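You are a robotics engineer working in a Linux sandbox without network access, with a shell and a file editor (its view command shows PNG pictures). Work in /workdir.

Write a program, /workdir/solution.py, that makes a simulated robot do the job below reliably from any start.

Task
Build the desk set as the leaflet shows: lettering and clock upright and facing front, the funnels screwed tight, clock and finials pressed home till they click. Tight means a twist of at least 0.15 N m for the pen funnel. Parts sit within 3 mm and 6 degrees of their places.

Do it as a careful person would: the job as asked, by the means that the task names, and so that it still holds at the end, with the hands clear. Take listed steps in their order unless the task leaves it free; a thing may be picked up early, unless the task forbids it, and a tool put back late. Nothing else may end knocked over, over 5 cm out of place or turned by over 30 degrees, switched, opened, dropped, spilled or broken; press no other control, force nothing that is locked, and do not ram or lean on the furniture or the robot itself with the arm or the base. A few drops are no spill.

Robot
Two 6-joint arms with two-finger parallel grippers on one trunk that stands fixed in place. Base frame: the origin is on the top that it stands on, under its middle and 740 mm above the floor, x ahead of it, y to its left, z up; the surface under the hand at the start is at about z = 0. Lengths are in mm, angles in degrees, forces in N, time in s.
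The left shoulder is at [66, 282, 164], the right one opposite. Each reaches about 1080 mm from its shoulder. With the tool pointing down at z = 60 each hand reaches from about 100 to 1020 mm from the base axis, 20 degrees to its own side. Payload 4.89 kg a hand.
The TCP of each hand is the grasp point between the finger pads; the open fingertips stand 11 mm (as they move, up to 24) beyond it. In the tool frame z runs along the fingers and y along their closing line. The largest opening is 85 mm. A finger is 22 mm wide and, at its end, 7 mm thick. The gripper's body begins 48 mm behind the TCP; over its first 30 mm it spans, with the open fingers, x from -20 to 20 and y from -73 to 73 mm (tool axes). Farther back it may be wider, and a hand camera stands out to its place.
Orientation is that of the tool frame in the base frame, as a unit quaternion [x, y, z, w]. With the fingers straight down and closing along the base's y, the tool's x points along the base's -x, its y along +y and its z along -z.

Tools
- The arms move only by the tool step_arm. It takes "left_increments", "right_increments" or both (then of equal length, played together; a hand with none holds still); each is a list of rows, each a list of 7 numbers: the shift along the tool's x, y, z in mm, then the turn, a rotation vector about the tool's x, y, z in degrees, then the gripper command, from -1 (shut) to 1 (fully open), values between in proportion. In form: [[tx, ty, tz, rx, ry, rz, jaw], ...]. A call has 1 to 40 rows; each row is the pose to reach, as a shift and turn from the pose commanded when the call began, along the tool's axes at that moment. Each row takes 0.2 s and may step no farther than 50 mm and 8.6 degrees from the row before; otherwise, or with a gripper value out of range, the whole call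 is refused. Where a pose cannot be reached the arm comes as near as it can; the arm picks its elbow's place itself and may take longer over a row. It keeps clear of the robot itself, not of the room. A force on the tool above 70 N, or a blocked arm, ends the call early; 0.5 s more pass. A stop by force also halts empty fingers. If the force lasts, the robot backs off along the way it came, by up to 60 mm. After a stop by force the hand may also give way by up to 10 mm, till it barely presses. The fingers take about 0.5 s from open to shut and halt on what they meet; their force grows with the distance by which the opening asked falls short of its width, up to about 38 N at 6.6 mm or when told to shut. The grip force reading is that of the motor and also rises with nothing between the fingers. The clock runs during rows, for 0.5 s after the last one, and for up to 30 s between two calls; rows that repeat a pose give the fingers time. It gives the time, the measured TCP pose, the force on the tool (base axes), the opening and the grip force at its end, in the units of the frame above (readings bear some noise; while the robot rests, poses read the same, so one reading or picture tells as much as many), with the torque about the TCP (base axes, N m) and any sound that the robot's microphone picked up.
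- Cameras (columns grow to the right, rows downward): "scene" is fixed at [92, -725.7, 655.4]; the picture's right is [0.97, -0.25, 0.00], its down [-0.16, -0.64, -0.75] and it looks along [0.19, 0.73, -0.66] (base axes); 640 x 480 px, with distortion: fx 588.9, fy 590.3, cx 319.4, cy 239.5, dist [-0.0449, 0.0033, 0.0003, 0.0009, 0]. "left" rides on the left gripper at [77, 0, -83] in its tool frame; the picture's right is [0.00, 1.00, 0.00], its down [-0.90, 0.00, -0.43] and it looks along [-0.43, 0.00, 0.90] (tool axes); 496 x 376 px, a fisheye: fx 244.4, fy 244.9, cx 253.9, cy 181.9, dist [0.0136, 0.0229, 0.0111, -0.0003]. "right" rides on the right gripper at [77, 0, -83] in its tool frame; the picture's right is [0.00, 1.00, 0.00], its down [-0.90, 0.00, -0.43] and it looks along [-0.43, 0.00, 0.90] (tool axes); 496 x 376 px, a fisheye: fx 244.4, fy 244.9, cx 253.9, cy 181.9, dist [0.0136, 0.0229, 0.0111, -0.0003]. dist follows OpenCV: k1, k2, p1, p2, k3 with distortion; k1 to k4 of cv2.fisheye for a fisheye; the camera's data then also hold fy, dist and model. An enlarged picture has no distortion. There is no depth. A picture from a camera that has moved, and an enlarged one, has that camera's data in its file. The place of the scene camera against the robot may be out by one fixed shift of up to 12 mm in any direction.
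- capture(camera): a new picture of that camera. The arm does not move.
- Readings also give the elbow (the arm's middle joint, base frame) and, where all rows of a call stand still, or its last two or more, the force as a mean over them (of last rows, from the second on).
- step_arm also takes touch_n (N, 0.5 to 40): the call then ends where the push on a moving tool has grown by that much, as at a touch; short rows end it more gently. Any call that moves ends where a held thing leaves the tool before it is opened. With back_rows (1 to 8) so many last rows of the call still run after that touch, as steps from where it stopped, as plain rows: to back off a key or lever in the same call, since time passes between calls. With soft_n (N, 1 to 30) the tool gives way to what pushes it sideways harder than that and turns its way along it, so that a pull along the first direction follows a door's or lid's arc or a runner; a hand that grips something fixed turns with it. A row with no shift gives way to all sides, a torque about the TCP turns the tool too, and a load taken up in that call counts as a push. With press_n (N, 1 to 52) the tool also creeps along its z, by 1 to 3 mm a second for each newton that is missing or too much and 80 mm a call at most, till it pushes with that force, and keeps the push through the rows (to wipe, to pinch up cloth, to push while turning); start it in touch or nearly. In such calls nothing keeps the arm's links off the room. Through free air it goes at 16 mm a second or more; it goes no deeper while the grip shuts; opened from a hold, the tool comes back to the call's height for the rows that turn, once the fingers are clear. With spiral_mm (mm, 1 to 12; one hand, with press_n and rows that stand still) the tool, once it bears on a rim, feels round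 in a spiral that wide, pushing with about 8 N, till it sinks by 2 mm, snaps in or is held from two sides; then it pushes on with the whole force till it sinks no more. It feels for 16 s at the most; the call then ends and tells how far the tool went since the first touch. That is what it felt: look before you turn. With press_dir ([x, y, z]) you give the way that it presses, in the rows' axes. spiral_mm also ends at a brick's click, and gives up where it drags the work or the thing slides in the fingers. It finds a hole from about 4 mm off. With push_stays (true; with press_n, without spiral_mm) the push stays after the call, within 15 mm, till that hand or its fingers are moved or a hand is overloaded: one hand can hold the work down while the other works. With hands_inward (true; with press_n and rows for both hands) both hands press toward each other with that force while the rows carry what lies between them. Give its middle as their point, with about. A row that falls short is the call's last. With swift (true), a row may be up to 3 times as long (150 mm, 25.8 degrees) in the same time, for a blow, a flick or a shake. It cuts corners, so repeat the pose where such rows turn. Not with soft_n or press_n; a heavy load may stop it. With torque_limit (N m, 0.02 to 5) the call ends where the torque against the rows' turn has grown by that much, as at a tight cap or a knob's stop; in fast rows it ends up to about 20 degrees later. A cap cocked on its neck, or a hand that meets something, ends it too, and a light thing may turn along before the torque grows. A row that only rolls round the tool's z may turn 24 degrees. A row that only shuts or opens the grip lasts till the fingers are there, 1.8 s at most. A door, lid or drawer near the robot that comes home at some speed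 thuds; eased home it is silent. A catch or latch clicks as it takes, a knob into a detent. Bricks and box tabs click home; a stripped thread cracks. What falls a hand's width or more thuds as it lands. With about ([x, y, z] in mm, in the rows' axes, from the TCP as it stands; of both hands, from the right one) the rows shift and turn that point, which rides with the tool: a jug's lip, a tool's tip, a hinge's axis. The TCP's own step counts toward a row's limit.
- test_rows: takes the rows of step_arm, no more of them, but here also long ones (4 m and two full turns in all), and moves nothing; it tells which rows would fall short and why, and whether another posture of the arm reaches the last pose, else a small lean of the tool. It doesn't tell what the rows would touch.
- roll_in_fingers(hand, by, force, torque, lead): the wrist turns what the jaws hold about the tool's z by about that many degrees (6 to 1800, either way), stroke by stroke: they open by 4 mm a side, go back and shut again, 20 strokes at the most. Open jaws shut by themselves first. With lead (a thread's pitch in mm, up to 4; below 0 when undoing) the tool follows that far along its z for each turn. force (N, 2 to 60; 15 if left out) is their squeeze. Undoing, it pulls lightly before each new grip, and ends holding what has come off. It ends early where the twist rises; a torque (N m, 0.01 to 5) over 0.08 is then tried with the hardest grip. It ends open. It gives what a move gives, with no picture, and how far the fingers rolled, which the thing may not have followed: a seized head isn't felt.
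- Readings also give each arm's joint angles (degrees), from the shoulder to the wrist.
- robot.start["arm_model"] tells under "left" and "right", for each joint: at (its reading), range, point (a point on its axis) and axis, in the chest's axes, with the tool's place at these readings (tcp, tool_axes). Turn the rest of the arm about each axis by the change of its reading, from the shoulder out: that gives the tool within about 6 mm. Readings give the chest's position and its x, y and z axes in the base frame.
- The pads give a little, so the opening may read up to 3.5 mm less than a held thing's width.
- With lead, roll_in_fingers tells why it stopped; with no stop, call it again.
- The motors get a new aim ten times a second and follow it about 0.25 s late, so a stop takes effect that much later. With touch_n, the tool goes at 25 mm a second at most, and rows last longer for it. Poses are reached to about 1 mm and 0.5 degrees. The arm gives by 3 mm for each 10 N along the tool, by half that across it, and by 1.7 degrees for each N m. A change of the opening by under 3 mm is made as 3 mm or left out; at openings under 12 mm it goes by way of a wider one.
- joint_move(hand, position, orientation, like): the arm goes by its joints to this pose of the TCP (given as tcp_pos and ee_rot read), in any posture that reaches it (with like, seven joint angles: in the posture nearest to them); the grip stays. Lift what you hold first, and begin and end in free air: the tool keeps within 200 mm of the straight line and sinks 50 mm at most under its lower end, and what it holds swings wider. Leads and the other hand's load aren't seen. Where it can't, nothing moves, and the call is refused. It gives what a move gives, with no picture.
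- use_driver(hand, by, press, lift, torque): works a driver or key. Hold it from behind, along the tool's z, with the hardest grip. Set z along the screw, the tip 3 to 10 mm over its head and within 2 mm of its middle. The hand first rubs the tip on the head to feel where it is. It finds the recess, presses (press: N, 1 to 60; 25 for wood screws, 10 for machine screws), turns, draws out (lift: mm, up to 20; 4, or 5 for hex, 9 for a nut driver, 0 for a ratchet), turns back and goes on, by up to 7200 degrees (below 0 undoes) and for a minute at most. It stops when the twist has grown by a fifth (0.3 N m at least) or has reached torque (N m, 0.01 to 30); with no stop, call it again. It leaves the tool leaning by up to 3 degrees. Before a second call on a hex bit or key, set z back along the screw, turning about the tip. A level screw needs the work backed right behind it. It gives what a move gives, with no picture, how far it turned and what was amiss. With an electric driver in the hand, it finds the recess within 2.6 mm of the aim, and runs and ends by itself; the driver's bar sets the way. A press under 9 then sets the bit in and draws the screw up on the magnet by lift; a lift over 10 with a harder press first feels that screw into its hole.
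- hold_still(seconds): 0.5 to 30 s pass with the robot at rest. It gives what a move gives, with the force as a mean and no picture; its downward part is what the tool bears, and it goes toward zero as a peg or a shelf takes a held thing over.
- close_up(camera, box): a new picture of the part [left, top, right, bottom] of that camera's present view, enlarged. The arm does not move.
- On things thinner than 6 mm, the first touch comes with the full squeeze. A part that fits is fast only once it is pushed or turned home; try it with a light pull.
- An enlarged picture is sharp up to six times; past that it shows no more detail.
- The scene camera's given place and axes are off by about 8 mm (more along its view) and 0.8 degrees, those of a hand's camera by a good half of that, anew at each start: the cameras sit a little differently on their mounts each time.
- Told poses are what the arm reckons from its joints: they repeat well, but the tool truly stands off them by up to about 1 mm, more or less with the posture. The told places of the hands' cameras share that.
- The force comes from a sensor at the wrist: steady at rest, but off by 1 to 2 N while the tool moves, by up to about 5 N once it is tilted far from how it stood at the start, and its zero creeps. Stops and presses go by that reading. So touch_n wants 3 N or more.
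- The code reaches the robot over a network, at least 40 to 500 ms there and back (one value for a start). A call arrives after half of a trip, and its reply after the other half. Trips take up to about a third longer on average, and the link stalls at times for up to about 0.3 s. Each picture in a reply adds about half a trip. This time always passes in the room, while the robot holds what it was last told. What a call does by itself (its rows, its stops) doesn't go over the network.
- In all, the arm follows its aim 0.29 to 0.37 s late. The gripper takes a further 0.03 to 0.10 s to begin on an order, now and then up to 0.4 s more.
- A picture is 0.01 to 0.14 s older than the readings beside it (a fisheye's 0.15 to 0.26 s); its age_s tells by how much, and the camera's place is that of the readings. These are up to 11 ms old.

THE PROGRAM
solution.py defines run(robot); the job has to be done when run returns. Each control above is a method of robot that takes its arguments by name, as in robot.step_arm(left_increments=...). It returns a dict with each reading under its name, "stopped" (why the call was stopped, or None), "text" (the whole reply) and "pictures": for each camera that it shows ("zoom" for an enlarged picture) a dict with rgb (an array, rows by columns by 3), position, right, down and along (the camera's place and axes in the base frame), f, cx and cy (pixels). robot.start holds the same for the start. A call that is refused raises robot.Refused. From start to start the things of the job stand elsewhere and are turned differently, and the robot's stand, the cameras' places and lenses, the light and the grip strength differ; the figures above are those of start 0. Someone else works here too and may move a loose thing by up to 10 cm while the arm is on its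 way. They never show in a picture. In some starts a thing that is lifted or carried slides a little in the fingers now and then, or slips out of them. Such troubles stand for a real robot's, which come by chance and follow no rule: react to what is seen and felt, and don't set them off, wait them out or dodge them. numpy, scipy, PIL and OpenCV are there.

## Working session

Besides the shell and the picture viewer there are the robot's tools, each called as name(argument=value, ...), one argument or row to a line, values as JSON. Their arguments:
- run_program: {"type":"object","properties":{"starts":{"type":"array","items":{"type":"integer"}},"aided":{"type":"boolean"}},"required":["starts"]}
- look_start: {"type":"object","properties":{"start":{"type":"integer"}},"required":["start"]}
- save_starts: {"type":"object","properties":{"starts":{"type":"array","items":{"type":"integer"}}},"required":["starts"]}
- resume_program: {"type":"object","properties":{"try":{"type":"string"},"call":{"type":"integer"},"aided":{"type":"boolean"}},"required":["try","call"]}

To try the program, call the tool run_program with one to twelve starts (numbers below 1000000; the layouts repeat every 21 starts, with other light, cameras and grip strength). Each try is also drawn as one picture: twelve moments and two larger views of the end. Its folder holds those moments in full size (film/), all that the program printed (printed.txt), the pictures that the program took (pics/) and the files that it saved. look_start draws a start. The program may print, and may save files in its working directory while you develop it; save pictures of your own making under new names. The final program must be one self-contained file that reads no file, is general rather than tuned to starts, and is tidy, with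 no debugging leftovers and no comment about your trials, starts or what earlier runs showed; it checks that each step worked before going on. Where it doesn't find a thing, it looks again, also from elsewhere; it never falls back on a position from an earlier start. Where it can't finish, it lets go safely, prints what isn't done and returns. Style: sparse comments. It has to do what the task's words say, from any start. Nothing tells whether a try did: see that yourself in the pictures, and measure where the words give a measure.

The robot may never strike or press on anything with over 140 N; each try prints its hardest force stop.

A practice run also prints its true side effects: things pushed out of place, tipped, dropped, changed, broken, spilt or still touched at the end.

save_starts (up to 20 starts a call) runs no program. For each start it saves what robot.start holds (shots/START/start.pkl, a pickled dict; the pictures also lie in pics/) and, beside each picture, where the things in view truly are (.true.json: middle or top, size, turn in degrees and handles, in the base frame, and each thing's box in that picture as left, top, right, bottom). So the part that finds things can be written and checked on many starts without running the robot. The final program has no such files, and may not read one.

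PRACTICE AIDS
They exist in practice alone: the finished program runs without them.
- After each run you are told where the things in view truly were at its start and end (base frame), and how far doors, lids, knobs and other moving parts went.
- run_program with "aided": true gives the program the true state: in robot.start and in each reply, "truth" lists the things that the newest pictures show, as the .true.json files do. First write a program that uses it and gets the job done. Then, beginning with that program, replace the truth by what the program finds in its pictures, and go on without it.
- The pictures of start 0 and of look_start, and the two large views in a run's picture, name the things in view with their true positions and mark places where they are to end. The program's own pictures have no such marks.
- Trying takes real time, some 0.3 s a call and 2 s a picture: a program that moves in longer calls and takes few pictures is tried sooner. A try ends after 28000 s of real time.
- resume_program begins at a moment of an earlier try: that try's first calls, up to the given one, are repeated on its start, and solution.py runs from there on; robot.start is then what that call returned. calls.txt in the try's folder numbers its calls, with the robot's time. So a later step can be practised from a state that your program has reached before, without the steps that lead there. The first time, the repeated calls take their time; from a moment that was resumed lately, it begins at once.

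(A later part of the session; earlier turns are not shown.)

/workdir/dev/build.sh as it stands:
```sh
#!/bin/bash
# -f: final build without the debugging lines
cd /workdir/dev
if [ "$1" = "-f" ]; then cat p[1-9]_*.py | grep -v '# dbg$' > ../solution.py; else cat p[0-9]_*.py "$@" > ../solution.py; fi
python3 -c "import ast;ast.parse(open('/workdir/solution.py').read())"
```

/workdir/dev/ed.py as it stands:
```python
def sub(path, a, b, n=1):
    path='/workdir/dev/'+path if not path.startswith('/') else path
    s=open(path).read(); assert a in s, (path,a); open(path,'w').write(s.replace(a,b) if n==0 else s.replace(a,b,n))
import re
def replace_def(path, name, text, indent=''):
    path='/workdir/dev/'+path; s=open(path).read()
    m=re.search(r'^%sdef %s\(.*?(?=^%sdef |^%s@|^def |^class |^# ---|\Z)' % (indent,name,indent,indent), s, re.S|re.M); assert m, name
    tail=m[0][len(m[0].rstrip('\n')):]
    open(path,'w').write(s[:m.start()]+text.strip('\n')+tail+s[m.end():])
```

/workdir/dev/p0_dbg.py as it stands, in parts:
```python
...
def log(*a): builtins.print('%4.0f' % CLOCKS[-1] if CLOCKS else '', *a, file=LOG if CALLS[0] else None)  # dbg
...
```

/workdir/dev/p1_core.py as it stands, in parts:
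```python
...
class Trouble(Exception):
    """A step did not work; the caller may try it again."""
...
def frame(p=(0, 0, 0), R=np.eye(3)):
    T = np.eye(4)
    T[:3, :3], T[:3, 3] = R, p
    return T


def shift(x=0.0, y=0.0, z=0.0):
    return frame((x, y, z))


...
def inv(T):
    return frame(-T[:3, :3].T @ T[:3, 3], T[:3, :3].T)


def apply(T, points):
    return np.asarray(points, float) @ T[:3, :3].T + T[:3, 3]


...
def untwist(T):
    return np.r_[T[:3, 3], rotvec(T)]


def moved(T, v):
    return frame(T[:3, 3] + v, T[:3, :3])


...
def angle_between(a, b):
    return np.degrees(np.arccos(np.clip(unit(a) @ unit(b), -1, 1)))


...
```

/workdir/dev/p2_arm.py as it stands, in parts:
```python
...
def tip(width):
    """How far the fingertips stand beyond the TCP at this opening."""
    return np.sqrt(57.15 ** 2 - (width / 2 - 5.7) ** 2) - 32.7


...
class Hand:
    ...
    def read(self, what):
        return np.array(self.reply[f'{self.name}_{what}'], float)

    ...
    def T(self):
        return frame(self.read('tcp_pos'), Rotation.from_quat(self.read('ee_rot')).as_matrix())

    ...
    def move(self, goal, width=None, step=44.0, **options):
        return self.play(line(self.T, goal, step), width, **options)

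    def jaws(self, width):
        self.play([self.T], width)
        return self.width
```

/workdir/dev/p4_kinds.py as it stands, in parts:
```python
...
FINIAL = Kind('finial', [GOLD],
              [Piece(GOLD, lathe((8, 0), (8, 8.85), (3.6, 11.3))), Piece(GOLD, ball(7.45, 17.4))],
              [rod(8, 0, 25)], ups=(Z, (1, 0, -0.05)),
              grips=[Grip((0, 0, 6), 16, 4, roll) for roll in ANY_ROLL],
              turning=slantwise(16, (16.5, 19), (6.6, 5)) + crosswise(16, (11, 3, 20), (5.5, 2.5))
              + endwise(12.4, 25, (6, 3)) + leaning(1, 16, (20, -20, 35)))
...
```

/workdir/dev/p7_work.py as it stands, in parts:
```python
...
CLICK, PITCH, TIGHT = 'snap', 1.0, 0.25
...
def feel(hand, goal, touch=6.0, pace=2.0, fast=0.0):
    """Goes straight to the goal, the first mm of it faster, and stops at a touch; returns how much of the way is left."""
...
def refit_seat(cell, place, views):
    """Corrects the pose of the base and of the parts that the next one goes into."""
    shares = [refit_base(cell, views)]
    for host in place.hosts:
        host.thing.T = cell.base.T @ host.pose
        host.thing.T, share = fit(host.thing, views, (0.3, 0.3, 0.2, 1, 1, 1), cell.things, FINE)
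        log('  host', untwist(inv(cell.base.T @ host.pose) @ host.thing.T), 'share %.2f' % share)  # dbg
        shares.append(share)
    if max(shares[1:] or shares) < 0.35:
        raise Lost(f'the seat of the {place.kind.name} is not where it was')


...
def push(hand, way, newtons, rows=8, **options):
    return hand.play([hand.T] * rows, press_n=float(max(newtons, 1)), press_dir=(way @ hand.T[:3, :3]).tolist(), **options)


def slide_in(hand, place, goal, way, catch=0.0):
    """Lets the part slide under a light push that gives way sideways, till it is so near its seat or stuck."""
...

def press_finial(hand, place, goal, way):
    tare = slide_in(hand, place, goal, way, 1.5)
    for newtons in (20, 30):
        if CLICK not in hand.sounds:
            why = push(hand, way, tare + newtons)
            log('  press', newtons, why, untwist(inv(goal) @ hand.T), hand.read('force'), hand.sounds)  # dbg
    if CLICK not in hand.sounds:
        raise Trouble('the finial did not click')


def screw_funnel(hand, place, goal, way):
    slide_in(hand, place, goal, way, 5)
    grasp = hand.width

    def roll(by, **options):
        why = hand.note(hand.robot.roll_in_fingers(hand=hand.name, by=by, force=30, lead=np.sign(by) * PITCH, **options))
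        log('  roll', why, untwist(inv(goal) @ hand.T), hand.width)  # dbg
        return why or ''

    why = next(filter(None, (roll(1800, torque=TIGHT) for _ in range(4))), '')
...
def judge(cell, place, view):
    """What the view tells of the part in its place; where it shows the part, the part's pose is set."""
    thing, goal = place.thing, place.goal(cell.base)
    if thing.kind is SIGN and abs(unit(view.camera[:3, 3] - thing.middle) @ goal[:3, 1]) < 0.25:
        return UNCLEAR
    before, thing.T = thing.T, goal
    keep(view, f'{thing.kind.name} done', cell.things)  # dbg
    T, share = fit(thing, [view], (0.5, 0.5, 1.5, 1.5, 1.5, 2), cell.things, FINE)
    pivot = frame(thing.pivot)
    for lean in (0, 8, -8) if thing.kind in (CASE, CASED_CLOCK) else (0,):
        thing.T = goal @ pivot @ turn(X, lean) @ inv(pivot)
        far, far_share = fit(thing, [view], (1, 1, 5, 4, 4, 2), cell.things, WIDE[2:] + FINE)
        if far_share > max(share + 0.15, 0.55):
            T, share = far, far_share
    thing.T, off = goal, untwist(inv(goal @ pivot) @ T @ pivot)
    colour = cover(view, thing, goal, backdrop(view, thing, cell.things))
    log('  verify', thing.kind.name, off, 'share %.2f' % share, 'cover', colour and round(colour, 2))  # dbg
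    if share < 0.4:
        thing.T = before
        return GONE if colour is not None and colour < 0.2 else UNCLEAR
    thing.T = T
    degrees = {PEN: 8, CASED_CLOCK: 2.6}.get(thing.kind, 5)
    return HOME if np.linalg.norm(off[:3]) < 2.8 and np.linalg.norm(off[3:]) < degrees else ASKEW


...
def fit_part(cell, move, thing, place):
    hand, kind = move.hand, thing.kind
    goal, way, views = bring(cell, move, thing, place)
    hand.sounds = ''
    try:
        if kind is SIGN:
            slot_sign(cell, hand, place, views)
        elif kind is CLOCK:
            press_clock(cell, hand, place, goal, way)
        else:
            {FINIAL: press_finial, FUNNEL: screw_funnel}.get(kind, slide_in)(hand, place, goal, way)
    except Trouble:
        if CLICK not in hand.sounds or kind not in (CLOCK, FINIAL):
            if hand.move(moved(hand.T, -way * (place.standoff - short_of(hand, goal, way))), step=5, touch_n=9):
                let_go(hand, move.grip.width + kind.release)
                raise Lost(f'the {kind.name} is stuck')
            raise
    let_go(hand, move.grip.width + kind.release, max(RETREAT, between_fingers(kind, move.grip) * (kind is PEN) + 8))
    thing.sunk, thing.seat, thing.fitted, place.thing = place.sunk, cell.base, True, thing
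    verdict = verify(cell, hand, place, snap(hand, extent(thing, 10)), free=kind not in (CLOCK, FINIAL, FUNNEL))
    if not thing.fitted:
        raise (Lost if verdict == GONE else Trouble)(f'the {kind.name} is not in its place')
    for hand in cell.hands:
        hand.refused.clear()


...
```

View /tmp/o.png

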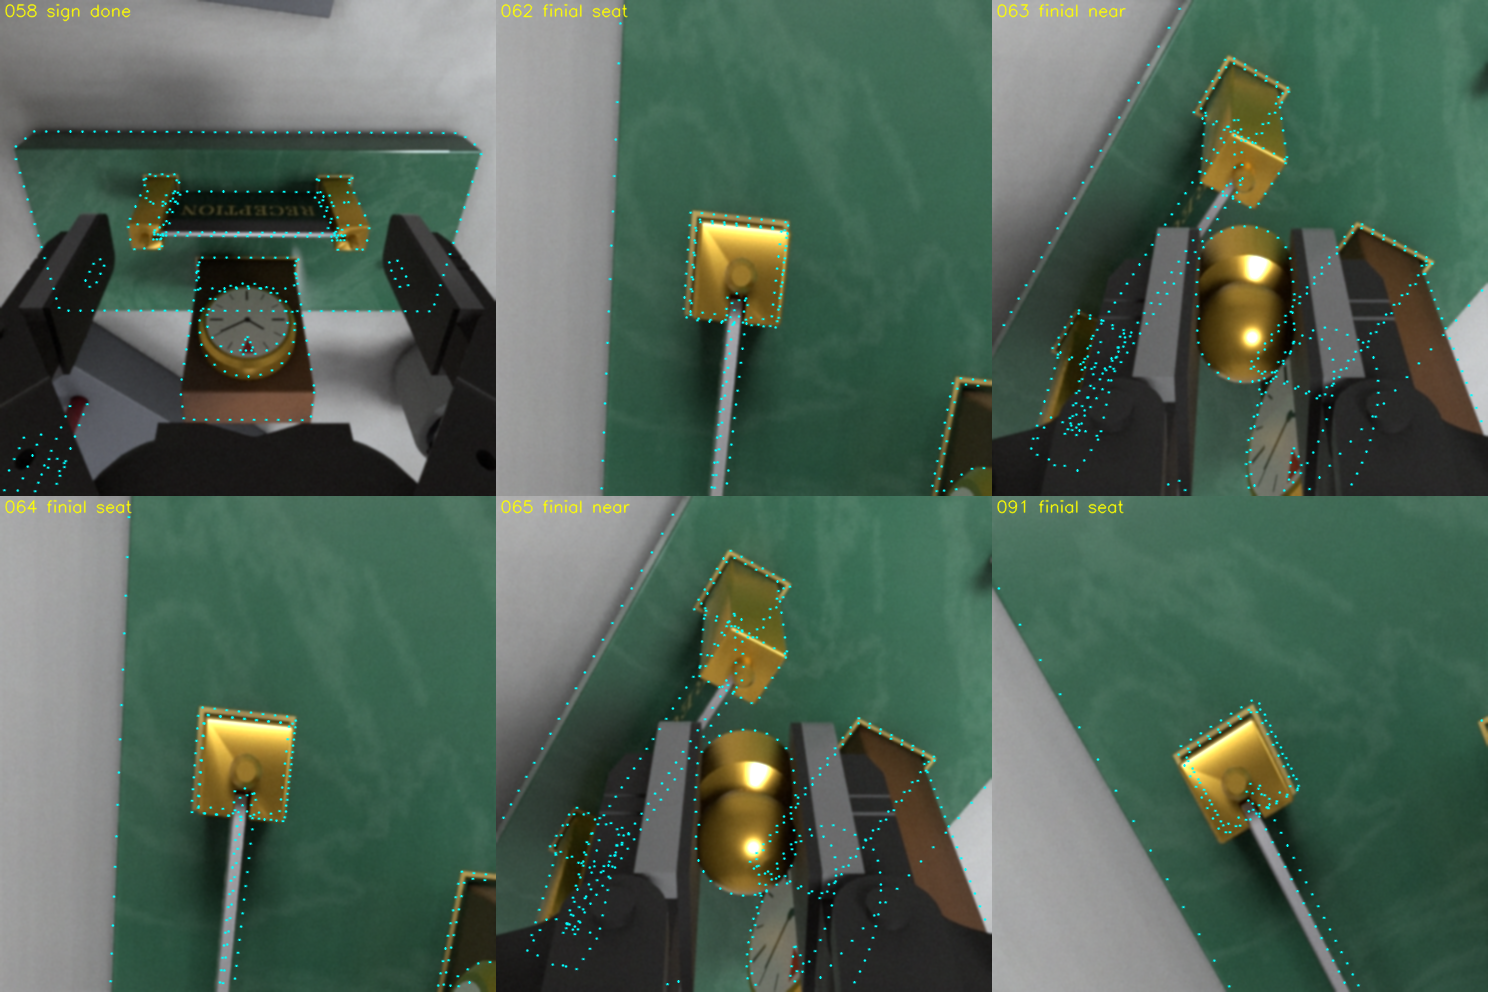

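```bash
cd /workdir && F='grep -v "   base\|ckpt\|above\|verify"'; echo == 33; awk '($1>=440 && $1<=470) || ($1>=610 && $1<=630) || ($1>=835 && $1<=852)|| ($1>=1215 && $1<=1230)' runs/043_start33/log.txt | grep -v "   base\|ckpt\|above\|verify" | cut -c1-170 ; grep -o "found.*missing.*" runs/043_start33/log.txt | grep -o "('pillar[^)]*)\|missing.*" | tr '\n' ' '; echo; echo == 28;  awk '($1>=150 && $1<=290)' runs/043_start28/log.txt | grep -v "ckpt\|above\|found" | cut -c1-170; echo == 30;  awk '($1>=270 && $1<=282) || ($1>=380 && $1<=395)' runs/043_start30/log.txt | grep -v "ckpt\|above\|found" | cut -c1-170
```

```text
== 33
 445   feel None left -0.31 off [ 0.23  0.07  0.3   0.05 -0.27 -0.19] F [-1.1 -0.1 -0.1] snap
 447   width 14.0 37.6 F [-1.2  0.   0.1]
 450   not taken stopped in row 9 (right hand): the held thing left the tool; the commanded pose is now the measured one 0.0
 454 Trying again: the pillar did not come with the fingers.
 468   examined pillar right [np.float64(0.22)] [-0.18 -0.89 -0.25]
 468 Trying again: the pillar is not where it was.
 614   feel None left 0.07 off [-0.06  0.19 -0.07  0.21  0.23  0.2 ] F [-0.5 -0.4  1. ] snap
 616   width 0.0 28.3 F [-0.6 -0.4  1. ]
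 616   not taken None 0.0
 620 Trying again: the pillar did not come with the fingers.
 627   examined pillar right [np.float64(0.25)] [-1.69  0.36 -0.37]
 627 Trying again: the pillar is not where it was.
 837   pre-grasp [-0.54  0.49  0.08 -0.08  0.17  0.01] share 0.92
 843   feel None left 0.38 off [-0.2  -0.58 -0.39  0.36 -0.25 -0.33] F [1.6 0.8 0. ] snap
 845   width 14.0 37.4 F [1.5 0.8 0.5]
 851 Trying again: the pillar slipped.
1219   pre-grasp [ 0.11 -0.18  0.2   0.02 -0.01 -0.18] share 0.99
1224   feel stopped in row 8 (left hand): the force on the tool changed by as much as was asked; the commanded pose now lies on the row's line, as far along as the tool g
1227 Trying again: a finger met something at the finial.
('pillar', 108, 230, 51) ('pillar', 92, 177, 51) missing [] ('pillar', 109, 231, 51) ('pillar', 96, 173, 51) missing [] ('pillar', 108, 231, 51) ('pillar', 100, 196, 43) missing [] ('pillar', 214, 274, 6) missing [] 
== 28
 152   pre-grasp [ 0.16 -0.26 -0.15  0.06 -0.03 -0.14] share 0.98
 156   feel None left -0.88 off [ 0.84  0.46  0.86  0.28 -0.02  0.14] F [ 0.6 -0.2  0.1] 
 158   width 56.0 30.1 F [ 0.7 -0.1  0.1]
 167   load [ 1.45 -0.19  1.79 -0.51  3.48 -0.1 ] shares [ 0.72  0.89 15.  ] 56.0
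 167 Trying again: the clock case slid in the fingers.
 175   base [-0.09  0.04 -0.08 -0.01  0.   -0.  ] share 1.00
 177   load [ 0.04  0.06 -0.07  0.01 -0.    0.  ] shares [ 1.   0.9 15. ] 56.0
 177   base [-0.27 -0.2   0.12 -0.    0.   -0.01] share 0.79
 184   slid None False short 7.83 [ 5.74 -0.22 -5.37 -0.46  0.24  0.1 ] F [ 1.6  0.6 10.3] 
 186   slid None False short 7.83 [ 5.81 -0.32 -5.3  -0.46  0.24  0.1 ] F [1.5 0.5 7.5] 
 203     reply the right tool went since the first touch [5.9, 1.6, -0.3]
 203   slid None True short 7.64 [ 9.95 -1.79 -1.37  0.22  0.52 -4.3 ] F [  2.2 -11.9   8.7] 
 205 Trying again: the clock case does not go in.
 209   base [ 0.82 -0.   -0.22 -0.01  0.   -0.07] share 1.00
 211   load [ 1.58  0.1   0.43  0.06  0.36 -0.04] shares [ 0.91  0.72 15.  ] 56.0
 211   base [-0.69 -0.12  0.28 -0.    0.01 -0.01] share 0.69
 218   slid None False short 7.84 [ 4.7  -0.33 -6.31 -0.42  0.85 -0.15] F [2.3 2.5 5.6] 
 220   slid None False short 7.84 [ 5.07 -0.63 -5.98 -0.74  0.49 -0.27] F [ 1.5 -0.6  9.1] 
 237     reply the right tool went since the first touch [-0.8, -1.8, -0.5]
 237   slid None True short 7.44 [ 4.06  1.37 -6.35 -0.09  1.47 -0.39] F [ 0.2 -0.6 12.6] 
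 239 Trying again: the clock case does not go in.
 243   load [ 1.17 -0.06  0.37 -0.01  0.43  0.01] shares [ 0.91  0.55 15.  ] 56.0
 247   feel None left 0.78 off [ 0.49 -0.16 -0.61 -0.11  0.08  0.06] F [0.9 0.9 3.1] 
 257   examined clock case right [0.98] [-12.77   2.18  -0.69]
 257   marks [ 1.2  -1.21  0.   -1.17]
 257   at [351.34 -79.74  43.59] axis [ 0. -0.  1.] yaw -99.9 share 0.99 True
 257 clock case right cost 3 tilt 0 to place
 259   pre-grasp [ 0.13 -0.27 -0.16  0.05 -0.01  0.03] share 0.99
 264   feel None left 0.25 off [ 0.32 -0.9  -0.26 -0.12  0.19  0.18] F [-0.3  0.6  0. ] 
 265   width 56.0 29.4 F [-0.3  0.1 -0.2]
 270   base [ 1.3  -0.16 -0.14 -0.   -0.   -0.17] share 1.00
 272   load [ 0.55 -0.28  0.36  0.02  0.12  0.06] shares [0.94 0.85 8.  ] 56.0
 272   base [-0.47 -0.26 -0.11 -0.   -0.   -0.06] share 0.89
 278   slid None False short -1.03 [ 0.29 -0.13  1.03 -0.09  0.04  0.14] F [-0.6  1.7  8.3] 
 282   verify clock case [ 0.57 -0.5  -0.92 -0.05 -0.02 -0.36] share 0.94 cover 0.82
== 30
 271   feel None left -0.47 off [-0.49 -0.56  0.47  0.01  0.12 -0.07] F [ 0.7 -0.2  0. ] 
 273   width 45.0 29.5 F [ 0.3 -0.3  0.1]
 276   not taken stopped in row 8 (right hand): the held thing left the tool; the commanded pose is now the measured one 0.0
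 280 Trying again: the clock did not come with the fingers.
 384   feel None left 0.24 off [ 0.39  0.24 -0.23  0.33 -0.29 -0.06] F [ 0.5 -0.1  1.8] 
 386   width 45.0 30.1 F [-0.2 -0.3  5. ]
 388   not taken stopped in row 8 (right hand): the held thing left the tool; the commanded pose is now the measured one 3.1
 392 Trying again: the clock did not come with the fingers.
```

```bash
cd /workdir && cat > /tmp/e2.py <<'E'
from ed import *
replace_def('p7_work.py','press_finial','''def press_finial(hand, place, goal, way):
    why = push(hand, way, slide_in(hand, place, goal, way, 1.5) + 22)
    log('  press', why, untwist(inv(goal) @ hand.T), hand.read('force'), hand.sounds)  # dbg


def press_ball(hand, top):
    """A finial that slid in the fingers instead of clicking is pressed on its ball with the shut fingertips."""
    width, goal = hand.asked, frame(top, hand.T[:3, :3]) @ shift(z=-tip(0))
    hand.move(moved(goal, 12 * Z), step=10)
    hand.jaws(0)
    tare = hand.read('force')[2]
    if feel(hand, moved(goal, -2 * Z), 4.0, 1.0, 6) > 1:
        why = push(hand, -Z, tare + 32)
        log('  ball', why, untwist(inv(goal) @ hand.T), hand.read('force'), hand.sounds)  # dbg
    hand.move(moved(goal, 12 * Z), step=5)
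    hand.jaws(width)
    if CLICK not in hand.sounds:
        raise Trouble('the finial did not click')
''')
sub('p7_work.py','''    thing.sunk, thing.seat, thing.fitted, place.thing = place.sunk, cell.base, True, thing
''','''    thing.sunk, thing.seat = place.sunk, cell.base
    if kind is FINIAL and CLICK not in hand.sounds:
        thing.T[2, 3] = place.goal(cell.base)[2, 3]
        press_ball(hand, apply(thing.T, FINIAL.high * Z))
    thing.fitted, place.thing = True, thing
''')
sub('p7_work.py','''        if far_share > max(share + 0.15, 0.55):''','''        if far_share > max(share + 0.15, 0.55) and angle_between(far[:3, 2], goal[:3, 2]) < 18:''')
sub('p7_work.py','''    if max(shares[1:] or shares) < 0.35:''','''    if max(shares[len(views) > 1:] or shares) < 0.35:''')
E
./py /tmp/e2.py && cat dev/resume.sh && grep "ckpt.*finial" runs/043_start19/log.txt | head -3; sed -n 1,240p dev/p4_kinds.py
```

```text
#!/bin/bash
# resume.sh RUN CALL [experiment file]: builds solution.py with that checkpoint's state
cd /workdir; dev/build.sh $3 $4
python3 - "$1" "$2" <<'PY'
import sys,pickle,glob,base64,zlib
D=pickle.load(open(glob.glob(f'/workdir/runs/{sys.argv[1]}*')[0]+'/x.pkl','rb'))
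k=[k for k in D if k.startswith(f'ckpt {sys.argv[2]} ')][-1]
open('/workdir/solution.py','a').write(f"\nimport zlib  # dbg\nRESUME = pickle.loads(zlib.decompress(base64.b64decode({base64.b64encode(zlib.compress(pickle.dumps(D[k])))!r})))  # dbg\n")
print(k)
PY
 518 ckpt 246 finial
 536 ckpt 257 held finial
 555 ckpt 269 finial


# ---------------------------------------------------------------- the things
# A part's origin is the middle of its foot, z is up and -y is its front. The clock's z points out of its dial.

class Piece:
    """A convex part of a thing, or with a face a flat patch. Higher layers are drawn later; marks tell twin poses apart."""

    def __init__(self, colour, points, layer=0, face=None, trust=1.0, against=None, mark=False):
        self.colour, self.points, self.layer, self.face = colour, np.array(points, float), layer, face
        self.middle, self.trust, self.against, self.mark = self.points.mean(0), trust, against, mark


def lathe(*profile, sides=40):
    rim = np.array([heading(a) for a in np.arange(sides) * 360 / sides])
    return np.vstack([r * rim + z * Z for r, z in profile])


def ball(radius, z):
    return lathe(*[(radius * np.cos(a), z + radius * np.sin(a)) for a in np.linspace(-1.5, 1.5, 17)], sides=28)


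def cuboid(low, high):
    return np.unique(np.array(list(itertools.product(*zip(low, high))), float), axis=0)


def plate(x, y, z, half_x, half_y):
    return cuboid((x - half_x, y - half_y, z), (x + half_x, y + half_y, z))


class Grip:
    """The tool's pose in a part's frame: the fingers close across the point, and their tips stand beyond it."""

    def __init__(self, point, width, beyond, roll, tilt=0, aside=0.0, cost=0.0):
        self.tool = frame(point) @ turn(Z, roll) @ turn(Y, tilt) @ DOWN @ shift(aside, 0, beyond - tip(width))
        self.point, self.width, self.cost = np.array(point, float), width, cost


def corner_grip(z, width, roll, tilt, cost=0.0):
    """A slanting grip whose pads reach down the part's axis to this height with a corner."""
    return Grip(z * Z, width, 0, roll, tilt, 11 * np.sign(tilt), cost)


def placed(T, grips):
    for grip in grips:
        grip.tool, grip.point = T @ grip.tool, apply(T, grip.point)
    return grips


def upended(height, grips):
    return placed(shift(z=height) @ turn(Y, 180), grips)


def slantwise(width, heights, depths, rolls=(0, 180, 10, 190, -10, 170), cost=0.0):
    """Grips that suit a part both lying and standing: the pads' corners reach so deep past its axis when it lies."""
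    return [Grip(z * Z - np.sign(tilt) * depth * heading(roll), width, 0, roll, tilt, -11 * np.sign(tilt),
                 cost + abs(z - heights[0]) / 3 + 2 * (depths[0] - depth) + abs(wrap(roll, 90)))
            for z in heights for depth in depths for roll in rolls for tilt in (35, 45, 55, -35, -45)]


def crosswise(width, heights, depths, rolls=(0, 180, 10, 190, -10, 170)):
    """Grips that carry a lying part as it lies."""
    return [Grip((0, 0, z), width, beyond, roll, side * tilt,
                 cost=abs(z - heights[0]) / 2 + 2 * (depths[0] - beyond) + abs(wrap(roll, 90)) / 2 + abs(tilt - 90) / 4)
            for z in heights for beyond in depths for roll in rolls for side in (1, -1) for tilt in (90, 70, 110, 130)]


def leaning(z, width, tilts):
    """Grips on a standing round part that has no room straight above it."""
    return [corner_grip(z, width, roll, tilt, abs(tilt) / 5) for roll in range(0, 360, 20) for tilt in tilts]


def face_down(height, width):
    """Grips on a disc that lies on its face: slanting ones turn it over, straight ones carry it as it lies."""
    return upended(height, leaning(0.9, width, (60, 53, -42)) + [Grip((0, 0, 5), width, 4, roll) for roll in range(0, 360, 30)])


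def endwise(middle, length, depths):
    """Grips on both ends of a lying part."""
    return placed(shift(z=middle) @ turn(Y, 90),
                  [corner_grip(-depth, length, roll, tilt, 15 - depth + abs(tilt) / 5)
                   for depth in depths for roll in (90, 270) for tilt in (0, 20, -20, 35, -35, 50, -50)])


class Kind:
    """What a thing looks like, the room it takes, how it may rest, and how it is held to fit it or to turn it.

    release is how much wider the fingers open to leave it in its place.
    """

    def __init__(self, name, colours, pieces, blocks=None, ups=(Z,), twins=(), grips=(), turning=(), release=9, fixture=False):
        self.name, self.colours, self.pieces, self.release, self.fixture = name, colours, pieces, release, fixture
        self.points = np.vstack([p.points for p in pieces])
        self.low, self.high = self.points.min(0), self.points.max(0)
        self.middle, self.radius = (self.low + self.high) / 2, np.linalg.norm(self.high - self.low) / 2
        self.blocks = blocks or [block(self.low, self.high)]
        self.round = len(self.blocks[0][1]) == 2
        self.rests = [self.resting(unit(np.array(up, float))) for up in ups]
        self.twins = [frame(self.middle) @ R @ frame(-self.middle) for R in (np.eye(4), *twins)]
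        self.grips, self.turning = list(grips), list(turning)
        grid = [np.linspace(a + 2, b - 2, int((b - a) / 14) + 2) for a, b in zip(self.low, self.high)]
        self.beads = np.array([(*p, 2.0) for p in itertools.product(*grid)])

    def resting(self, up):
        """The pose on the level z = 0 with this direction of the part upward and its middle over the origin."""
        R = turn(unit(np.cross(up, Z)) if abs(up[2]) < 0.999 else Y, angle_between(up, Z))
        return moved(R, np.r_[-apply(R, self.middle)[:2], -apply(R, self.points)[:, 2].min()])


class Thing:
    def __init__(self, kind, T, sunk=-50.0, seat=None):
        self.kind, self.T, self.sunk, self.seat = kind, T, sunk, seat
        self.holder, self.settled, self.oriented, self.fitted, self.laid = None, False, False, False, []

    @property
    def pieces(self):
        return [piece for piece in self.kind.pieces if self.oriented or not piece.mark]

    @property
    def middle(self):
        return apply(self.T, self.kind.middle)

    @property
    def pivot(self):
        """The point about which the part may lean: between the pads, or in the hole that it stands in."""
        if self.holder:
            return self.holder.held.point
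        depth = self.sunk - self.T[2, 3]
        return Z * depth / 2 if depth > 0 else self.kind.middle

    def pose_in(self, view):
        return view.tool @ self.holder.held.pose if self.holder is view.hand else self.T

    def middle_in(self, view):
        return apply(self.pose_in(view), self.kind.middle)

    def blocks(self):
        return [(self.T @ T, half) for T, half in self.kind.blocks]


def socket(x, y, half_x, half_y):
    return [Piece(GOLD, plate(x, y, TOP, half_x + 1.15, half_y + 1.15), 1, Z),
            Piece(PLAIN, plate(x, y, TOP, half_x, half_y), 2, Z, against=GOLD)]


def slab(half_x, half_y, top):
    return [Piece(SLATE, cuboid((-half_x, -half_y, 0), (half_x, half_y, top)), trust=0.5),
            Piece(SLATE, plate(0, 0, top, half_x, half_y), 1, Z)]


TOP, STUD_TOP = 22.0, 39.0
CASE_AT, PILLARS_AT, STUDS_AT = (0, 26), [(-46, -34), (46, -34)], [(-88, 18), (88, 18)]
RACK_TOP, BOARD_TOP = 36.0, 12.0
ANY_ROLL, SQUARE = range(0, 360, 15), range(0, 360, 90)
HALF_TURNS = [turn(axis, 180) for axis in (X, Y, Z)]

FRAMES = socket(*CASE_AT, 29.4, 12.4) + socket(*PILLARS_AT[0], 8.17, 8.17) + socket(*PILLARS_AT[1], 8.17, 8.17)
SOCKETS = Kind('sockets', [GOLD], FRAMES)
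BASE = Kind('base', [GREEN],
            [Piece(GREEN, cuboid((-120, -58, 0), (120, 58, TOP)), trust=0.3), *FRAMES,
             *[Piece(PLAIN, lathe((3, TOP), (3, 37.8), (1.8, STUD_TOP)) + (*at, 0), 3, against=GREEN) for at in STUDS_AT]],
            [block((-120, -58, 0), (120, 58, TOP)), *[rod(3, TOP, STUD_TOP, *at) for at in STUDS_AT]], fixture=True)
SOCKET_WIDTH = 41
SOCKET_GRIPS = [Grip((*CASE_AT, TOP), SOCKET_WIDTH, 7, roll) for roll in (90, 270)]
RACK = Kind('rack', [SLATE], slab(55, 100, RACK_TOP), fixture=True)
BOARD = Kind('board', [SLATE], slab(55, 100, BOARD_TOP),
             [block((-55, -100, 0), (55, 100, BOARD_TOP)),
              *[rod(2.5, 0, top, x, y) for x in (-28, 28) for y, top in ((-70, 17), (0, 20), (70, 22))]], fixture=True)
NEXT_DOOR = Kind("neighbour's work", [SLATE], slab(105, 50, 37),
                 [block((-120, -58, 0), (120, 70, 38)), block((-110, -38, 0), (110, 70, 120)), block((-130, 55, 0), (200, 600, 170)),
                  block((-25, -45, 0), (310, 600, 12), shift(150) @ turn(Y, -60)), block((230, -45, 0), (400, 600, 200))],
                 fixture=True)
LEAFLET = Kind('leaflet', [GREEN],
               [Piece(GREEN, apply(shift(y=-96.5) @ turn(X, 60), cuboid((58.5, 15.3, 0), (196.7, 81.9, 0))))],
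               [block((-213, 0, -12), (213, 310, 3), shift(y=-96.5) @ turn(X, 60)),
                block((-213, -35, 0), (213, 100, 105)), block((-213, 20, 0), (213, 100, 205))], fixture=True)

RECESS = shift(0, -11, 60) @ turn(X, 90)
CASE = Kind('clock case', [WOOD],
            [Piece(WOOD, cuboid((-28, -11, 0), (28, 11, 88))),
             Piece(WOOD, apply(RECESS, lathe((19.6, 0))), 1, -Y, mark=True)],
            ups=(-Y, Z, X), twins=HALF_TURNS,
            grips=[Grip((0, 0, 66), 56, 6, roll) for roll in (90, 270)],
            turning=slantwise(56, (56,), (9.8,), (90, 270)) + upended(88, slantwise(56, (56,), (9.8,), (90, 270)))
            + crosswise(56, (44, 28, 60), (7,), (90, 270)) + slantwise(22, (56,), (21,), (0, 180)))
CLOCK = Kind('clock', [GOLD, PALE, DARK],
             [Piece(DARK, lathe((17.5, 0), (18.5, 1), (18.5, 7.5)), trust=0.3),
              Piece(GOLD, lathe((22.5, 7.5), (22.5, 14.8), (21, 17))),
              Piece(PALE, lathe((19, 17)), 1, Z, against=GOLD),
              Piece(RED, [(0, 9.9, 17), (-3, 17.1, 17), (3, 17.1, 17)], 2, Z, trust=2, mark=True)],
             [rod(22.5, 0, 17)], ups=(Z, -Z), release=21,
             grips=[corner_grip(8.8, 45, 90 + roll, tilt, abs(tilt - 50) / 5 + abs(roll) / 4)
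                    for roll in (0, 22, -22, 45, -45, 58, -58) for tilt in (35, 42, 50, 57, 63)],
             turning=[Grip((0, 0, 12), 45, 8, roll) for roll in ANY_ROLL] + leaning(2, 45, (20, -20, 35)) + face_down(17, 45))
CLOCK_IN_CASE = shift(0, -3.5, 60) @ turn(X, 90)
CASED_CLOCK = Kind('cased clock', [WOOD, PALE],
                   [CASE.pieces[0], *[Piece(p.colour, apply(CLOCK_IN_CASE, p.points), p.layer, -Y if p.layer else None, against=p.against)
                                      for p in CLOCK.pieces[1:]]],
                   CASE.blocks + [(CLOCK_IN_CASE @ T, half) for T, half in CLOCK.blocks], ups=(-Y, Z, X), grips=CASE.grips,
                   turning=[grip for grip in CASE.turning if grip.width > 45])
PILLAR = Kind('pillar', [GOLD],
              [Piece(GOLD, cuboid((-6.9, -6.9, 0), (6.9, 6.9, 52))),
               Piece(GOLD, plate(0, 0, 52, 6.9, 6.9), 1, Z, mark=True),
               Piece(GOLD, plate(4.95, 0, 52, 1.95, 1.38), 2, Z, mark=True),
               Piece(GOLD, cuboid((6.9, -1.38, 17), (6.9, 1.38, 52)), 2, X, trust=0.5, mark=True),
               Piece(GOLD, lathe((2.8, 52), (2.8, 56.2), (1.55, 58)), 3)],
              [block((-7, -7, 0), (7, 7, 52)), rod(2.8, 52, 58)],
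              ups=(Z, X), twins=[turn(Z, a) for a in (90, 180, 270)],
              grips=[Grip((0, 0, 42), 14, 10, roll, cost=2 * (roll % 180 > 0)) for roll in SQUARE],
              turning=slantwise(14, (36,), (6,), SQUARE) + crosswise(14, (27, 14, 40), (5,), SQUARE))
SIGN = Kind('sign', [DARK],
            [Piece(PLAIN, cuboid((-42.5, -1, 0), (42.5, 1, 34))),
             Piece(DARK, cuboid((-42.5, -1, 0), (42.5, -1, 34)), 1, -Y),
             Piece(PLAIN, plate(0, 0, 34, 42.5, 1), 2, Z)],
            ups=(-Y,), twins=[turn(Z, 180)],
            grips=[Grip((0, 0, 29), 2, 6, roll) for roll in (0, 180)], release=4)
FINIAL = Kind('finial', [GOLD],
              [Piece(GOLD, lathe((8, 0), (8, 8.85), (3.6, 11.3))), Piece(GOLD, ball(7.45, 17.4))],
              [rod(8, 0, 25)], ups=(Z, (1, 0, -0.05)),
              grips=[Grip((0, 0, 6), 16, 4, roll) for roll in ANY_ROLL],
              turning=slantwise(16, (16.5, 19), (6.6, 5)) + crosswise(16, (11, 3, 20), (5.5, 2.5))
              + endwise(12.4, 25, (6, 3)) + leaning(1, 16, (20, -20, 35)))
ROSETTE = Kind('rosette', [GOLD],
               [Piece(GOLD, lathe((16, 0), (16, 6), (10, 8), (3.5, 9))), Piece(GOLD, lathe((3.46, 9)), 1, Z, trust=0.5)],
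               [rod(16, 0, 9)], ups=(Z, (0.67, 0, 0.74)),
               grips=[Grip((0, 0, 4), 32, 3, roll) for roll in ANY_ROLL],
               turning=leaning(0.7, 32, (15, -15, 30, -30, 42, -42)) + face_down(9, 32))
FUNNEL = Kind('funnel', [DARK, GOLD],
              [Piece(DARK, lathe((9.1, 0), (11.6, 55.2))), Piece(GOLD, lathe((12.25, 55.2), (12.25, 60))),
               Piece(DARK, lathe((10.55, 60)), 1, Z, against=GOLD)],
              [rod(12, 0, 60)], ups=(Z, (1, 0, 0.045), (1, 0, 0.3), (1, 0, -0.2)),
              grips=[Grip((0, 0, 50), 24, 12, roll) for roll in ANY_ROLL],
              turning=slantwise(22, (44, 54, 32), (9, 5.5)) + crosswise(22, (36, 48, 22, 12), (7, 3.5))
              + endwise(30, 60, (7.5, 3)) + leaning(37, 24, (20, -20, 35)))
PEN = Kind('pen', [RED],
           [Piece(GOLD, lathe((0.6, 0), (4.4, 14))), Piece(RED, lathe((4.4, 14), (5.2, 30), (5.2, 68))),
            Piece(GOLD, lathe((5.7, 68), (5.7, 72.5))), Piece(RED, lathe((5.2, 72.5), (2.7, 148), (1.2, 150)))],
           [rod(5.7, 0, 150)], ups=((1, 0, 0.0),),
           grips=[Grip((0, 0, 112), 8, 12, roll) for roll in ANY_ROLL] + slantwise(10, (96,), (4.2,), (0, 180), 20),
           turning=crosswise(11, (70, 45, 95), (4,)))
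```

```bash
cd /workdir && dev/resume.sh 043_start19 257 && echo 'SKIP = ("rosette","funnel","pen")  # dbg' >> solution.py
```

```text
ckpt 257 held finial
```

resume_program(
  try="043_start19",
  call=257,
)

```text
start 19: the program ran to its end; ended at 667 s after 64 calls; force stops 0; side effects: none; picture: runs/044_start19/film.png
truly, at the start (base frame, mm): marble base middle [190.0, -119.0, 20.0], turned 9.0 degrees; brass rosette middle [412.0, -445.0, 5.0], turned 137.0 degrees; desk pen middle [316.0, 68.0, 81.0], turned -128.0 degrees; slotted pillar middle [199.0, 162.0, 51.0], turned -128.0 degrees; brass rosette middle [410.0, -367.0, 5.0], turned 9.0 degrees; desk pen middle [284.0, 24.0, 81.0], turned -128.0 degrees; slotted pillar middle [164.0, 118.0, 51.0], turned 142.0 degrees; engraved sign middle [241.0, 94.0, 41.0], turned -128.0 degrees; clock case middle [404.0, -175.0, 11.0], turned -179.0 degrees; pen funnel middle [343.0, -266.0, 42.0], turned -88.0 degrees; ball finial middle [203.0, -271.0, 25.0], turned -88.0 degrees; pen funnel middle [345.0, -322.0, 42.0], turned -88.0 degrees; ball finial middle [199.0, -315.0, 19.0], turned 58.0 degrees; clock insert middle [414.0, -60.0, 9.0], turned 114.0 degrees; desk set leaflet middle [577.0, -147.0, 133.0], turned -92.0 degrees; pen barrel middle [399.0, -569.0, 49.0], turned -90.0 degrees
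truly, at the end (base frame, mm): marble base middle [190.0, -119.0, 20.0], turned 9.0 degrees; brass rosette middle [412.0, -445.0, 5.0], turned 137.0 degrees; desk pen middle [316.0, 68.0, 81.0], turned -128.0 degrees; slotted pillar middle [241.0, -146.0, 39.0], turned -171.0 degrees; brass rosette middle [410.0, -367.0, 5.0], turned 9.0 degrees; desk pen middle [284.0, 24.0, 81.0], turned -128.0 degrees; slotted pillar middle [150.0, -160.0, 39.0], turned 9.0 degrees; engraved sign middle [196.0, -153.0, 43.0], turned 9.0 degrees; clock case middle [186.0, -94.0, 56.0], turned 9.0 degrees; pen funnel middle [347.0, -263.0, 42.0], turned -88.0 degrees; ball finial middle [150.0, -160.0, 75.0], turned -73.0 degrees; pen funnel middle [349.0, -319.0, 42.0], turned -88.0 degrees; ball finial middle [241.0, -146.0, 75.0], turned 2.0 degrees; clock insert middle [188.0, -105.0, 72.0], turned 9.0 degrees; trim board middle [278.0, -293.0, 11.0], turned -88.0 degrees; desk set rack middle [241.0, 94.0, 18.0], turned -128.0 degrees
```

```bash
cd /workdir && grep -E "slid|press|ball|verify|Trying" runs/044_start19/log.txt | cut -c1-170; cat dev/p4_tfind.py
```

```text
 548   slid None False short 0.36 [-0.14 -0.85 -0.36 -0.03  0.03 -0.02] F [-0.8  1.   8.5] 
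 550   press None [-0.12 -1.21  2.64 -0.07  0.14  0.12] [-1.6  3.  21.5] 
 563   ball None [ 0.66 -2.39  0.71  0.29  0.22  0.15] [-2.4  2.3 31.7] snap
 566   verify finial [ 0.33 -0.23  1.    0.2  -0.39 -0.1 ] share 0.98 cover 0.64
 660   slid None False short 1.51 [ 0.25 -0.47 -1.52  0.05 -0.13  0.47] F [-0.3 -0.1  7. ] 
 662   press None [-0.52  0.05  2.19  0.15 -0.19  0.56] [-2.5  0.6 20.5] snap
 666   verify finial [-0.2   0.13  0.71  0.1   0.3  -0.25] share 1.00 cover 0.85


# ---------------------------------------------------------------- finding things

CELL, MARGIN = 4.0, 50
PLAN = np.stack(np.meshgrid(np.arange(-56, 700, CELL), np.arange(-720, 720, CELL), [0.0], indexing='ij'), -1)[:, :, 0]
LEVEL = (8, 8, 1, 0.3, 0.3, 6)
WIDE = (14, 10, 7, 5, 3, 2, 1.5)


def from_above(views, layer, z):
    """The mean over all views of one of their layers, laid out on the plan at height z."""
    total, seen = np.zeros((2,) + PLAN.shape[:2], np.float32)
    for view in views:
        uv = np.float32(view.project(PLAN + z * Z))
        weight = cv2.remap(np.float32(view.fingers == 0), uv, None, cv2.INTER_NEAREST)
        total += weight * cv2.remap(np.float32(layer(view)), uv, None, cv2.INTER_LINEAR)
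        seen += weight
    return total / np.maximum(seen, 1)


def oblongs(plan, half_x, half_y, count):
    """The places and turns at which the plan holds an oblong of this size, best first."""
    steps = np.arange(-36, 37) * CELL
    around = np.stack(np.meshgrid(steps, steps, [0.0], indexing='ij'), -1)[:, :, 0]
    scores = []
    for yaw in range(0, 180, 5):
        out = (np.abs(apply(turn(Z, -yaw), around)[..., :2]) - (half_x, half_y)).max(-1)
        inside, border = out < 0, (out > 2) & (out < 16)
        scores.append(cv2.filter2D(plan, -1, np.float32(inside / inside.sum() - border / border.sum()), borderType=cv2.BORDER_CONSTANT))
    yaws, best, found = 5 * np.argmax(scores, 0), np.max(scores, 0) / 255, []
    for _ in range(count):
        at = np.unravel_index(best.argmax(), best.shape)
        found.append((float(best[at]), upright(PLAN[at], yaws[at])))
        best[(np.abs(apply(inv(found[-1][1]), PLAN)[..., :2]) < (half_x + 45, half_y + 45)).all(-1)] = -1
    return found


def best_views(views, point, count):
    def worth(view):
        return view.scale(point) * unit(view.camera[:3, 3] - point)[2] * (0.2 + view.shows(point, 60))

    return sorted([v for v in views if v.shows(point, 8)], key=worth)[-count:]


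def agreement(thing, views, scenes=None):
    """The mean cover in the views that show the thing, without the worst third."""
    scores = [cover(v, thing, thing.T, scenes and scenes[v]) for v in best_views(views, thing.middle, 6)]
    scores = sorted(s for s in scores if s is not None)
    return float(np.mean(scores[len(scores) // 3:])) * (1 if len(scores) > 1 or len(views) < 2 else 0.75) if scores else 0.0


def laid_on(thing, views, spread=LEVEL, reaches=WIDE, others=()):
    """Fits the thing to survey views; returns the share of its edges that were found."""
    chosen = best_views(views, thing.middle, 4)
    if not chosen:
        return 0.0
    thing.T, share = fit(thing, chosen, spread, others, reaches, loose=1.0)
    if thing.kind.fixture:
        thing.T = upright(thing.T[:3, 3] * [1, 1, 0], yaw_of(thing.T))
    return share


def find_base(views, known):
    """The base's pose; a base that is known already is not taken to have been turned round."""
    score, T = oblongs(from_above(views, lambda v: v.mask(GREEN), 18), 120, 58, 1)[0]
    if score < (0.15 if known else 0.3):
        return None
    ways = [Thing(BASE, T @ turn(Z, a)) for a in (0, 180)]
    if known:
        ways = [max(ways, key=lambda way: way.T[:3, 0] @ known.T[:3, 0]), Thing(BASE, known.T)]
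    shares = [laid_on(base, views) for base in ways]
    marks = [fit(Thing(SOCKETS, b.T), best_views(views, b.middle, 4), LEVEL, reaches=(6, 4, 3, 2, 1), loose=3)[1] for b in ways]
    return ways[int(np.argmax(np.add(marks, shares)))].T


def find_leaflet(views, base):
    plan = from_above(views, lambda v: v.mask(GREEN), 42)
    plan[(np.abs(apply(inv(base.T), PLAN)[..., :2]) < (150, 90)).all(-1)] = 0
    best = 0.35, None
    for _, T in oblongs(plan, 69, 17, 3):
        T = T @ turn(Z, 180 * (T[:3, 1] @ T[:3, 3] < 0))
        leaflet = Thing(LEAFLET, T @ frame(-LEAFLET.middle * [1, 1, 0]))
        best = max(best, (laid_on(leaflet, views) * min(1, 2 * agreement(leaflet, views)), leaflet), key=lambda b: b[0])
    return best[1]


def rack_load(rack, views):
    """The parts that stand in the rack's holes, each with its score."""
    homes = [(PILLAR, (x, -75, 22)) for x in (-28, 28)] + [(PEN, (x, 75, 6)) for x in (-28, 28)]
    load = [Thing(kind, rack.T @ frame(at), RACK_TOP, rack) for kind, at in homes]
    for thing in load:
        lean = 3 if thing.kind is PEN else 0.3
        laid_on(thing, views, (5, 5, 0.3, lean, lean, 0.3), WIDE[1:])
    return [(agreement(thing, views), thing) for thing in load]


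def find_stands(views, known):
    """The rack with its load, the board and the neighbours' racks: all are slate blocks of much the same size."""
    def as_before(kind, T):
        return sum(t.T[:3, 0] @ T[:3, 0] for t in known if t.kind is kind and np.linalg.norm((t.T - T)[:3, 3]) < 115)

    racks, boards, found = [], [], []
    for score, T in oblongs(from_above(views, lambda v: v.mask(SLATE), 24), 55, 100, 6):
        if score > 0.27 and np.linalg.norm(T[:3, 3]) > 90:
            rack, board = Thing(RACK, T), Thing(BOARD, T)
            laid_on(rack, views)
            boards.append((laid_on(board, views) * score + abs(as_before(BOARD, T)) / 2, T, board))
            for way in (Thing(RACK, rack.T @ turn(Z, a)) for a in (0, 180)):
                load = rack_load(way, views)
                parts = [Thing(SIGN, way.T @ shift(z=24), RACK_TOP, way)] + [thing for seen, thing in load if seen > 0.3]
                racks.append((np.mean([seen for seen, _ in load]) + as_before(RACK, way.T) / 2, T, way, *parts))
    for options in racks, boards:
        worth, T, *things = max(options, key=lambda option: option[0], default=(0, None))
        if worth > 0.3:
            found += things
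            boards[:] = [option for option in boards if option[1] is not T]
    return found + [Thing(NEXT_DOOR, shift(*T[:2, 3]) @ np.diag([1, np.sign(T[1, 3]), 1, 1])) for _, T, _ in boards]


def support(things, point):
    """The height of what lies under a point, and the fixture that it belongs to."""
    for thing in things:
        if thing.kind in (BASE, RACK, BOARD):
            T, half = thing.blocks()[0]
            if np.all(np.abs(apply(inv(T), point)[:2]) < half[:2] + 2):
                return 2 * half[2], thing
    return 0.0, None


def guesses_at(kind, view, uv, things):
    """Ways in which a thing of this kind may rest so that its middle shows at this pixel."""
    for level in (0.0, BOARD_TOP, TOP, RACK_TOP):
        for rest in kind.rests:
            middle = view.on_level(uv, level + apply(rest, kind.middle)[2])
            if any(support(things, middle + reach * heading(a))[0] == level for reach, a in ((0, 0), *zip([18] * 4, (0, 90, 180, 270)))):
                spun = kind.round and abs(rest[2, 2]) > 0.99
                for yaw in (0,) if spun else range(0, 180 if kind is CASE else 360, 20 if kind.radius < 30 else 12):
                    yield upright(np.r_[middle[:2], level], yaw) @ rest


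def centred(view, like, thing, T, scene):
    """Slides the pose level to where it covers its colour best; returns the cover and the pose."""
    found = stencil(view, thing, T, scene)
    if found is None:
        return 0.0, T
    middle = apply(T, thing.kind.middle)
    reach = int(min(min(thing.kind.radius, 20) * 0.6 * view.scale(middle), MARGIN))
    window = tuple(slice(side.start + MARGIN - reach, side.stop + MARGIN + reach) for side in found[0])
    _, score, _, best = cv2.minMaxLoc(cv2.matchTemplate(like[window], found[1], cv2.TM_CCORR))
    return score, moved(T, view.on_level(view.project(middle) + best - reach, middle[2]) - middle)


def barred(things, point):
    """Whether no part of the set can be at this point."""
    blocks = [b for t in things if t.kind in (LEAFLET, NEXT_DOOR) for b in t.blocks()] + TRUNK
    inside = np.all((point > PLAN[0, 0] - 10)[:2] & (point < PLAN[-1, -1])[:2])
    behind = any(abs(x) < 235 and y > -98 for x, y, _ in (apply(inv(t.T), point) for t in things if t.kind is LEAFLET))
    return behind or not inside or block_gap(blocks, np.r_[point, 0.0][None]) < 2


def candidates(kind, views, things):
    """Things of this kind that the views may show besides the known ones, each with its score."""
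    sockets = [Thing(SOCKETS, t.T) for t in things if t.kind is BASE]
    scenes = {view: backdrop(view, None, things + sockets) for view in views}
    likes = {view: view.mask(kind.colours[0]) * (scenes[view][1] == 0) for view in views}
    size = np.prod(np.sort(kind.high - kind.low)[1:])
    patches = []
    for view in views:
        like = cv2.morphologyEx(np.uint8(likes[view] > 110), cv2.MORPH_CLOSE, np.ones((3, 3)))
        _, _, stats, centres = cv2.connectedComponentsWithStats(like)
        for (*_, area), uv in zip(stats[1:], centres[1:]):
            point, steep = view.on_level(uv, 15), -view.rays(uv)[2]
            if steep > 0.5 and 0.08 < area / view.scale(point) ** 2 / size < 3 and not barred(things, point):
                patches.append((steep * view.scale(point) * (0.3 + view.shows(point, 30)), view, uv))
    found, probe = [], Thing(kind, np.eye(4))
    for _, view, uv in sorted(patches, key=lambda p: -p[0]):
        if sum(np.linalg.norm(view.project(t.middle) - uv) < 0.4 * kind.radius * view.scale(t.middle) for _, t in found) > 2:
            continue
        like = np.pad(np.float32(likes[view]), MARGIN)
        tried = sorted((centred(view, like, probe, T, scenes[view]) for T in guesses_at(kind, view, uv, things)), key=lambda g: -g[0])
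        scored = [(agreement(t, views, scenes), t) for t in (Thing(kind, T) for score, T in tried[:8] if score > 0.3)]
        for score, thing in sorted(scored, key=lambda s: -s[0])[:2]:
            if score > 0.2:
                flat = np.abs(thing.T[2, :3]).max() > 0.9999
                share = laid_on(thing, views, (4, 4, 1, 1, 1, 10) if flat else (4, 4, 3, 8, 8, 10), (4, 3, 2, 1.5, 1), things)
                found.append((agreement(thing, views, scenes) * (0.5 + 0.5 * share), thing))
    return found


def doubts(thing, mirages):
    """How often a closer look has not found such a thing there."""
    return sum(old.kind is thing.kind and np.linalg.norm(old.middle - thing.middle) < 15 for old in mirages)


def find_parts(wanted, views, things, mirages):
    """Finds as many of the wanted kinds (a list, with repeats) as the views show; finds that proved false rank last."""
    wanted, found = list(wanted), []
    scored = [c for kind in dict.fromkeys(wanted) for c in candidates(kind, views, things)]
    for score, thing in sorted(scored, key=lambda c: doubts(c[1], mirages) - c[0]):
        taken = block_gap([b for t in found for b in t.blocks()], np.r_[thing.middle, 0.0][None]) < 3
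        if score > 0.3 + 0.15 * doubts(thing, mirages) and thing.kind in wanted and not taken and not barred(things, thing.middle):
            thing.seat = support(things, thing.middle)[1]
            wanted.remove(thing.kind)
            found.append(thing)
    return found


def settle(thing, things):
    """Sets a pose that is nearly a plain rest exactly so; of a lying round thing it turns the x axis upward."""
    kind, middle = thing.kind, thing.middle
    R = thing.T[:3, :3]
    if kind.round and abs(R[2, 2]) < 0.95:
        y = unit(np.cross(R[:, 2], Z))
        R = np.c_[np.cross(y, R[:, 2]), y, R[:, 2]]
    thing.T = frame(middle - R @ kind.middle, R)
    level = support(things, middle)[0]
    for rest, twin in itertools.product(kind.rests[:3 if kind is CASE else 2], kind.twins):
        up = R @ (rest @ twin)[2, :3]
        height = level + apply(rest, kind.middle)[2]
        if angle_between(up, Z) < 5 and abs(middle[2] - height) < 2.5:
            R = turn(unit(np.cross(up, Z)), angle_between(up, Z))[:3, :3] @ R
            thing.T = frame(np.r_[middle[:2], height] - R @ kind.middle, R)
            return True
    return False


def orient_board(things):
    """The board's short pegs are at the finials' end."""
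    for board in [t for t in things if t.kind is BOARD]:
        ends = [apply(inv(board.T), t.middle)[1] * (1 if t.kind is FUNNEL else -1) for t in things
                if t.kind in (FINIAL, FUNNEL) and support(things, t.middle)[1] is board]
        board.T = board.T @ turn(Z, 180 * (sum(ends) < 0))
```

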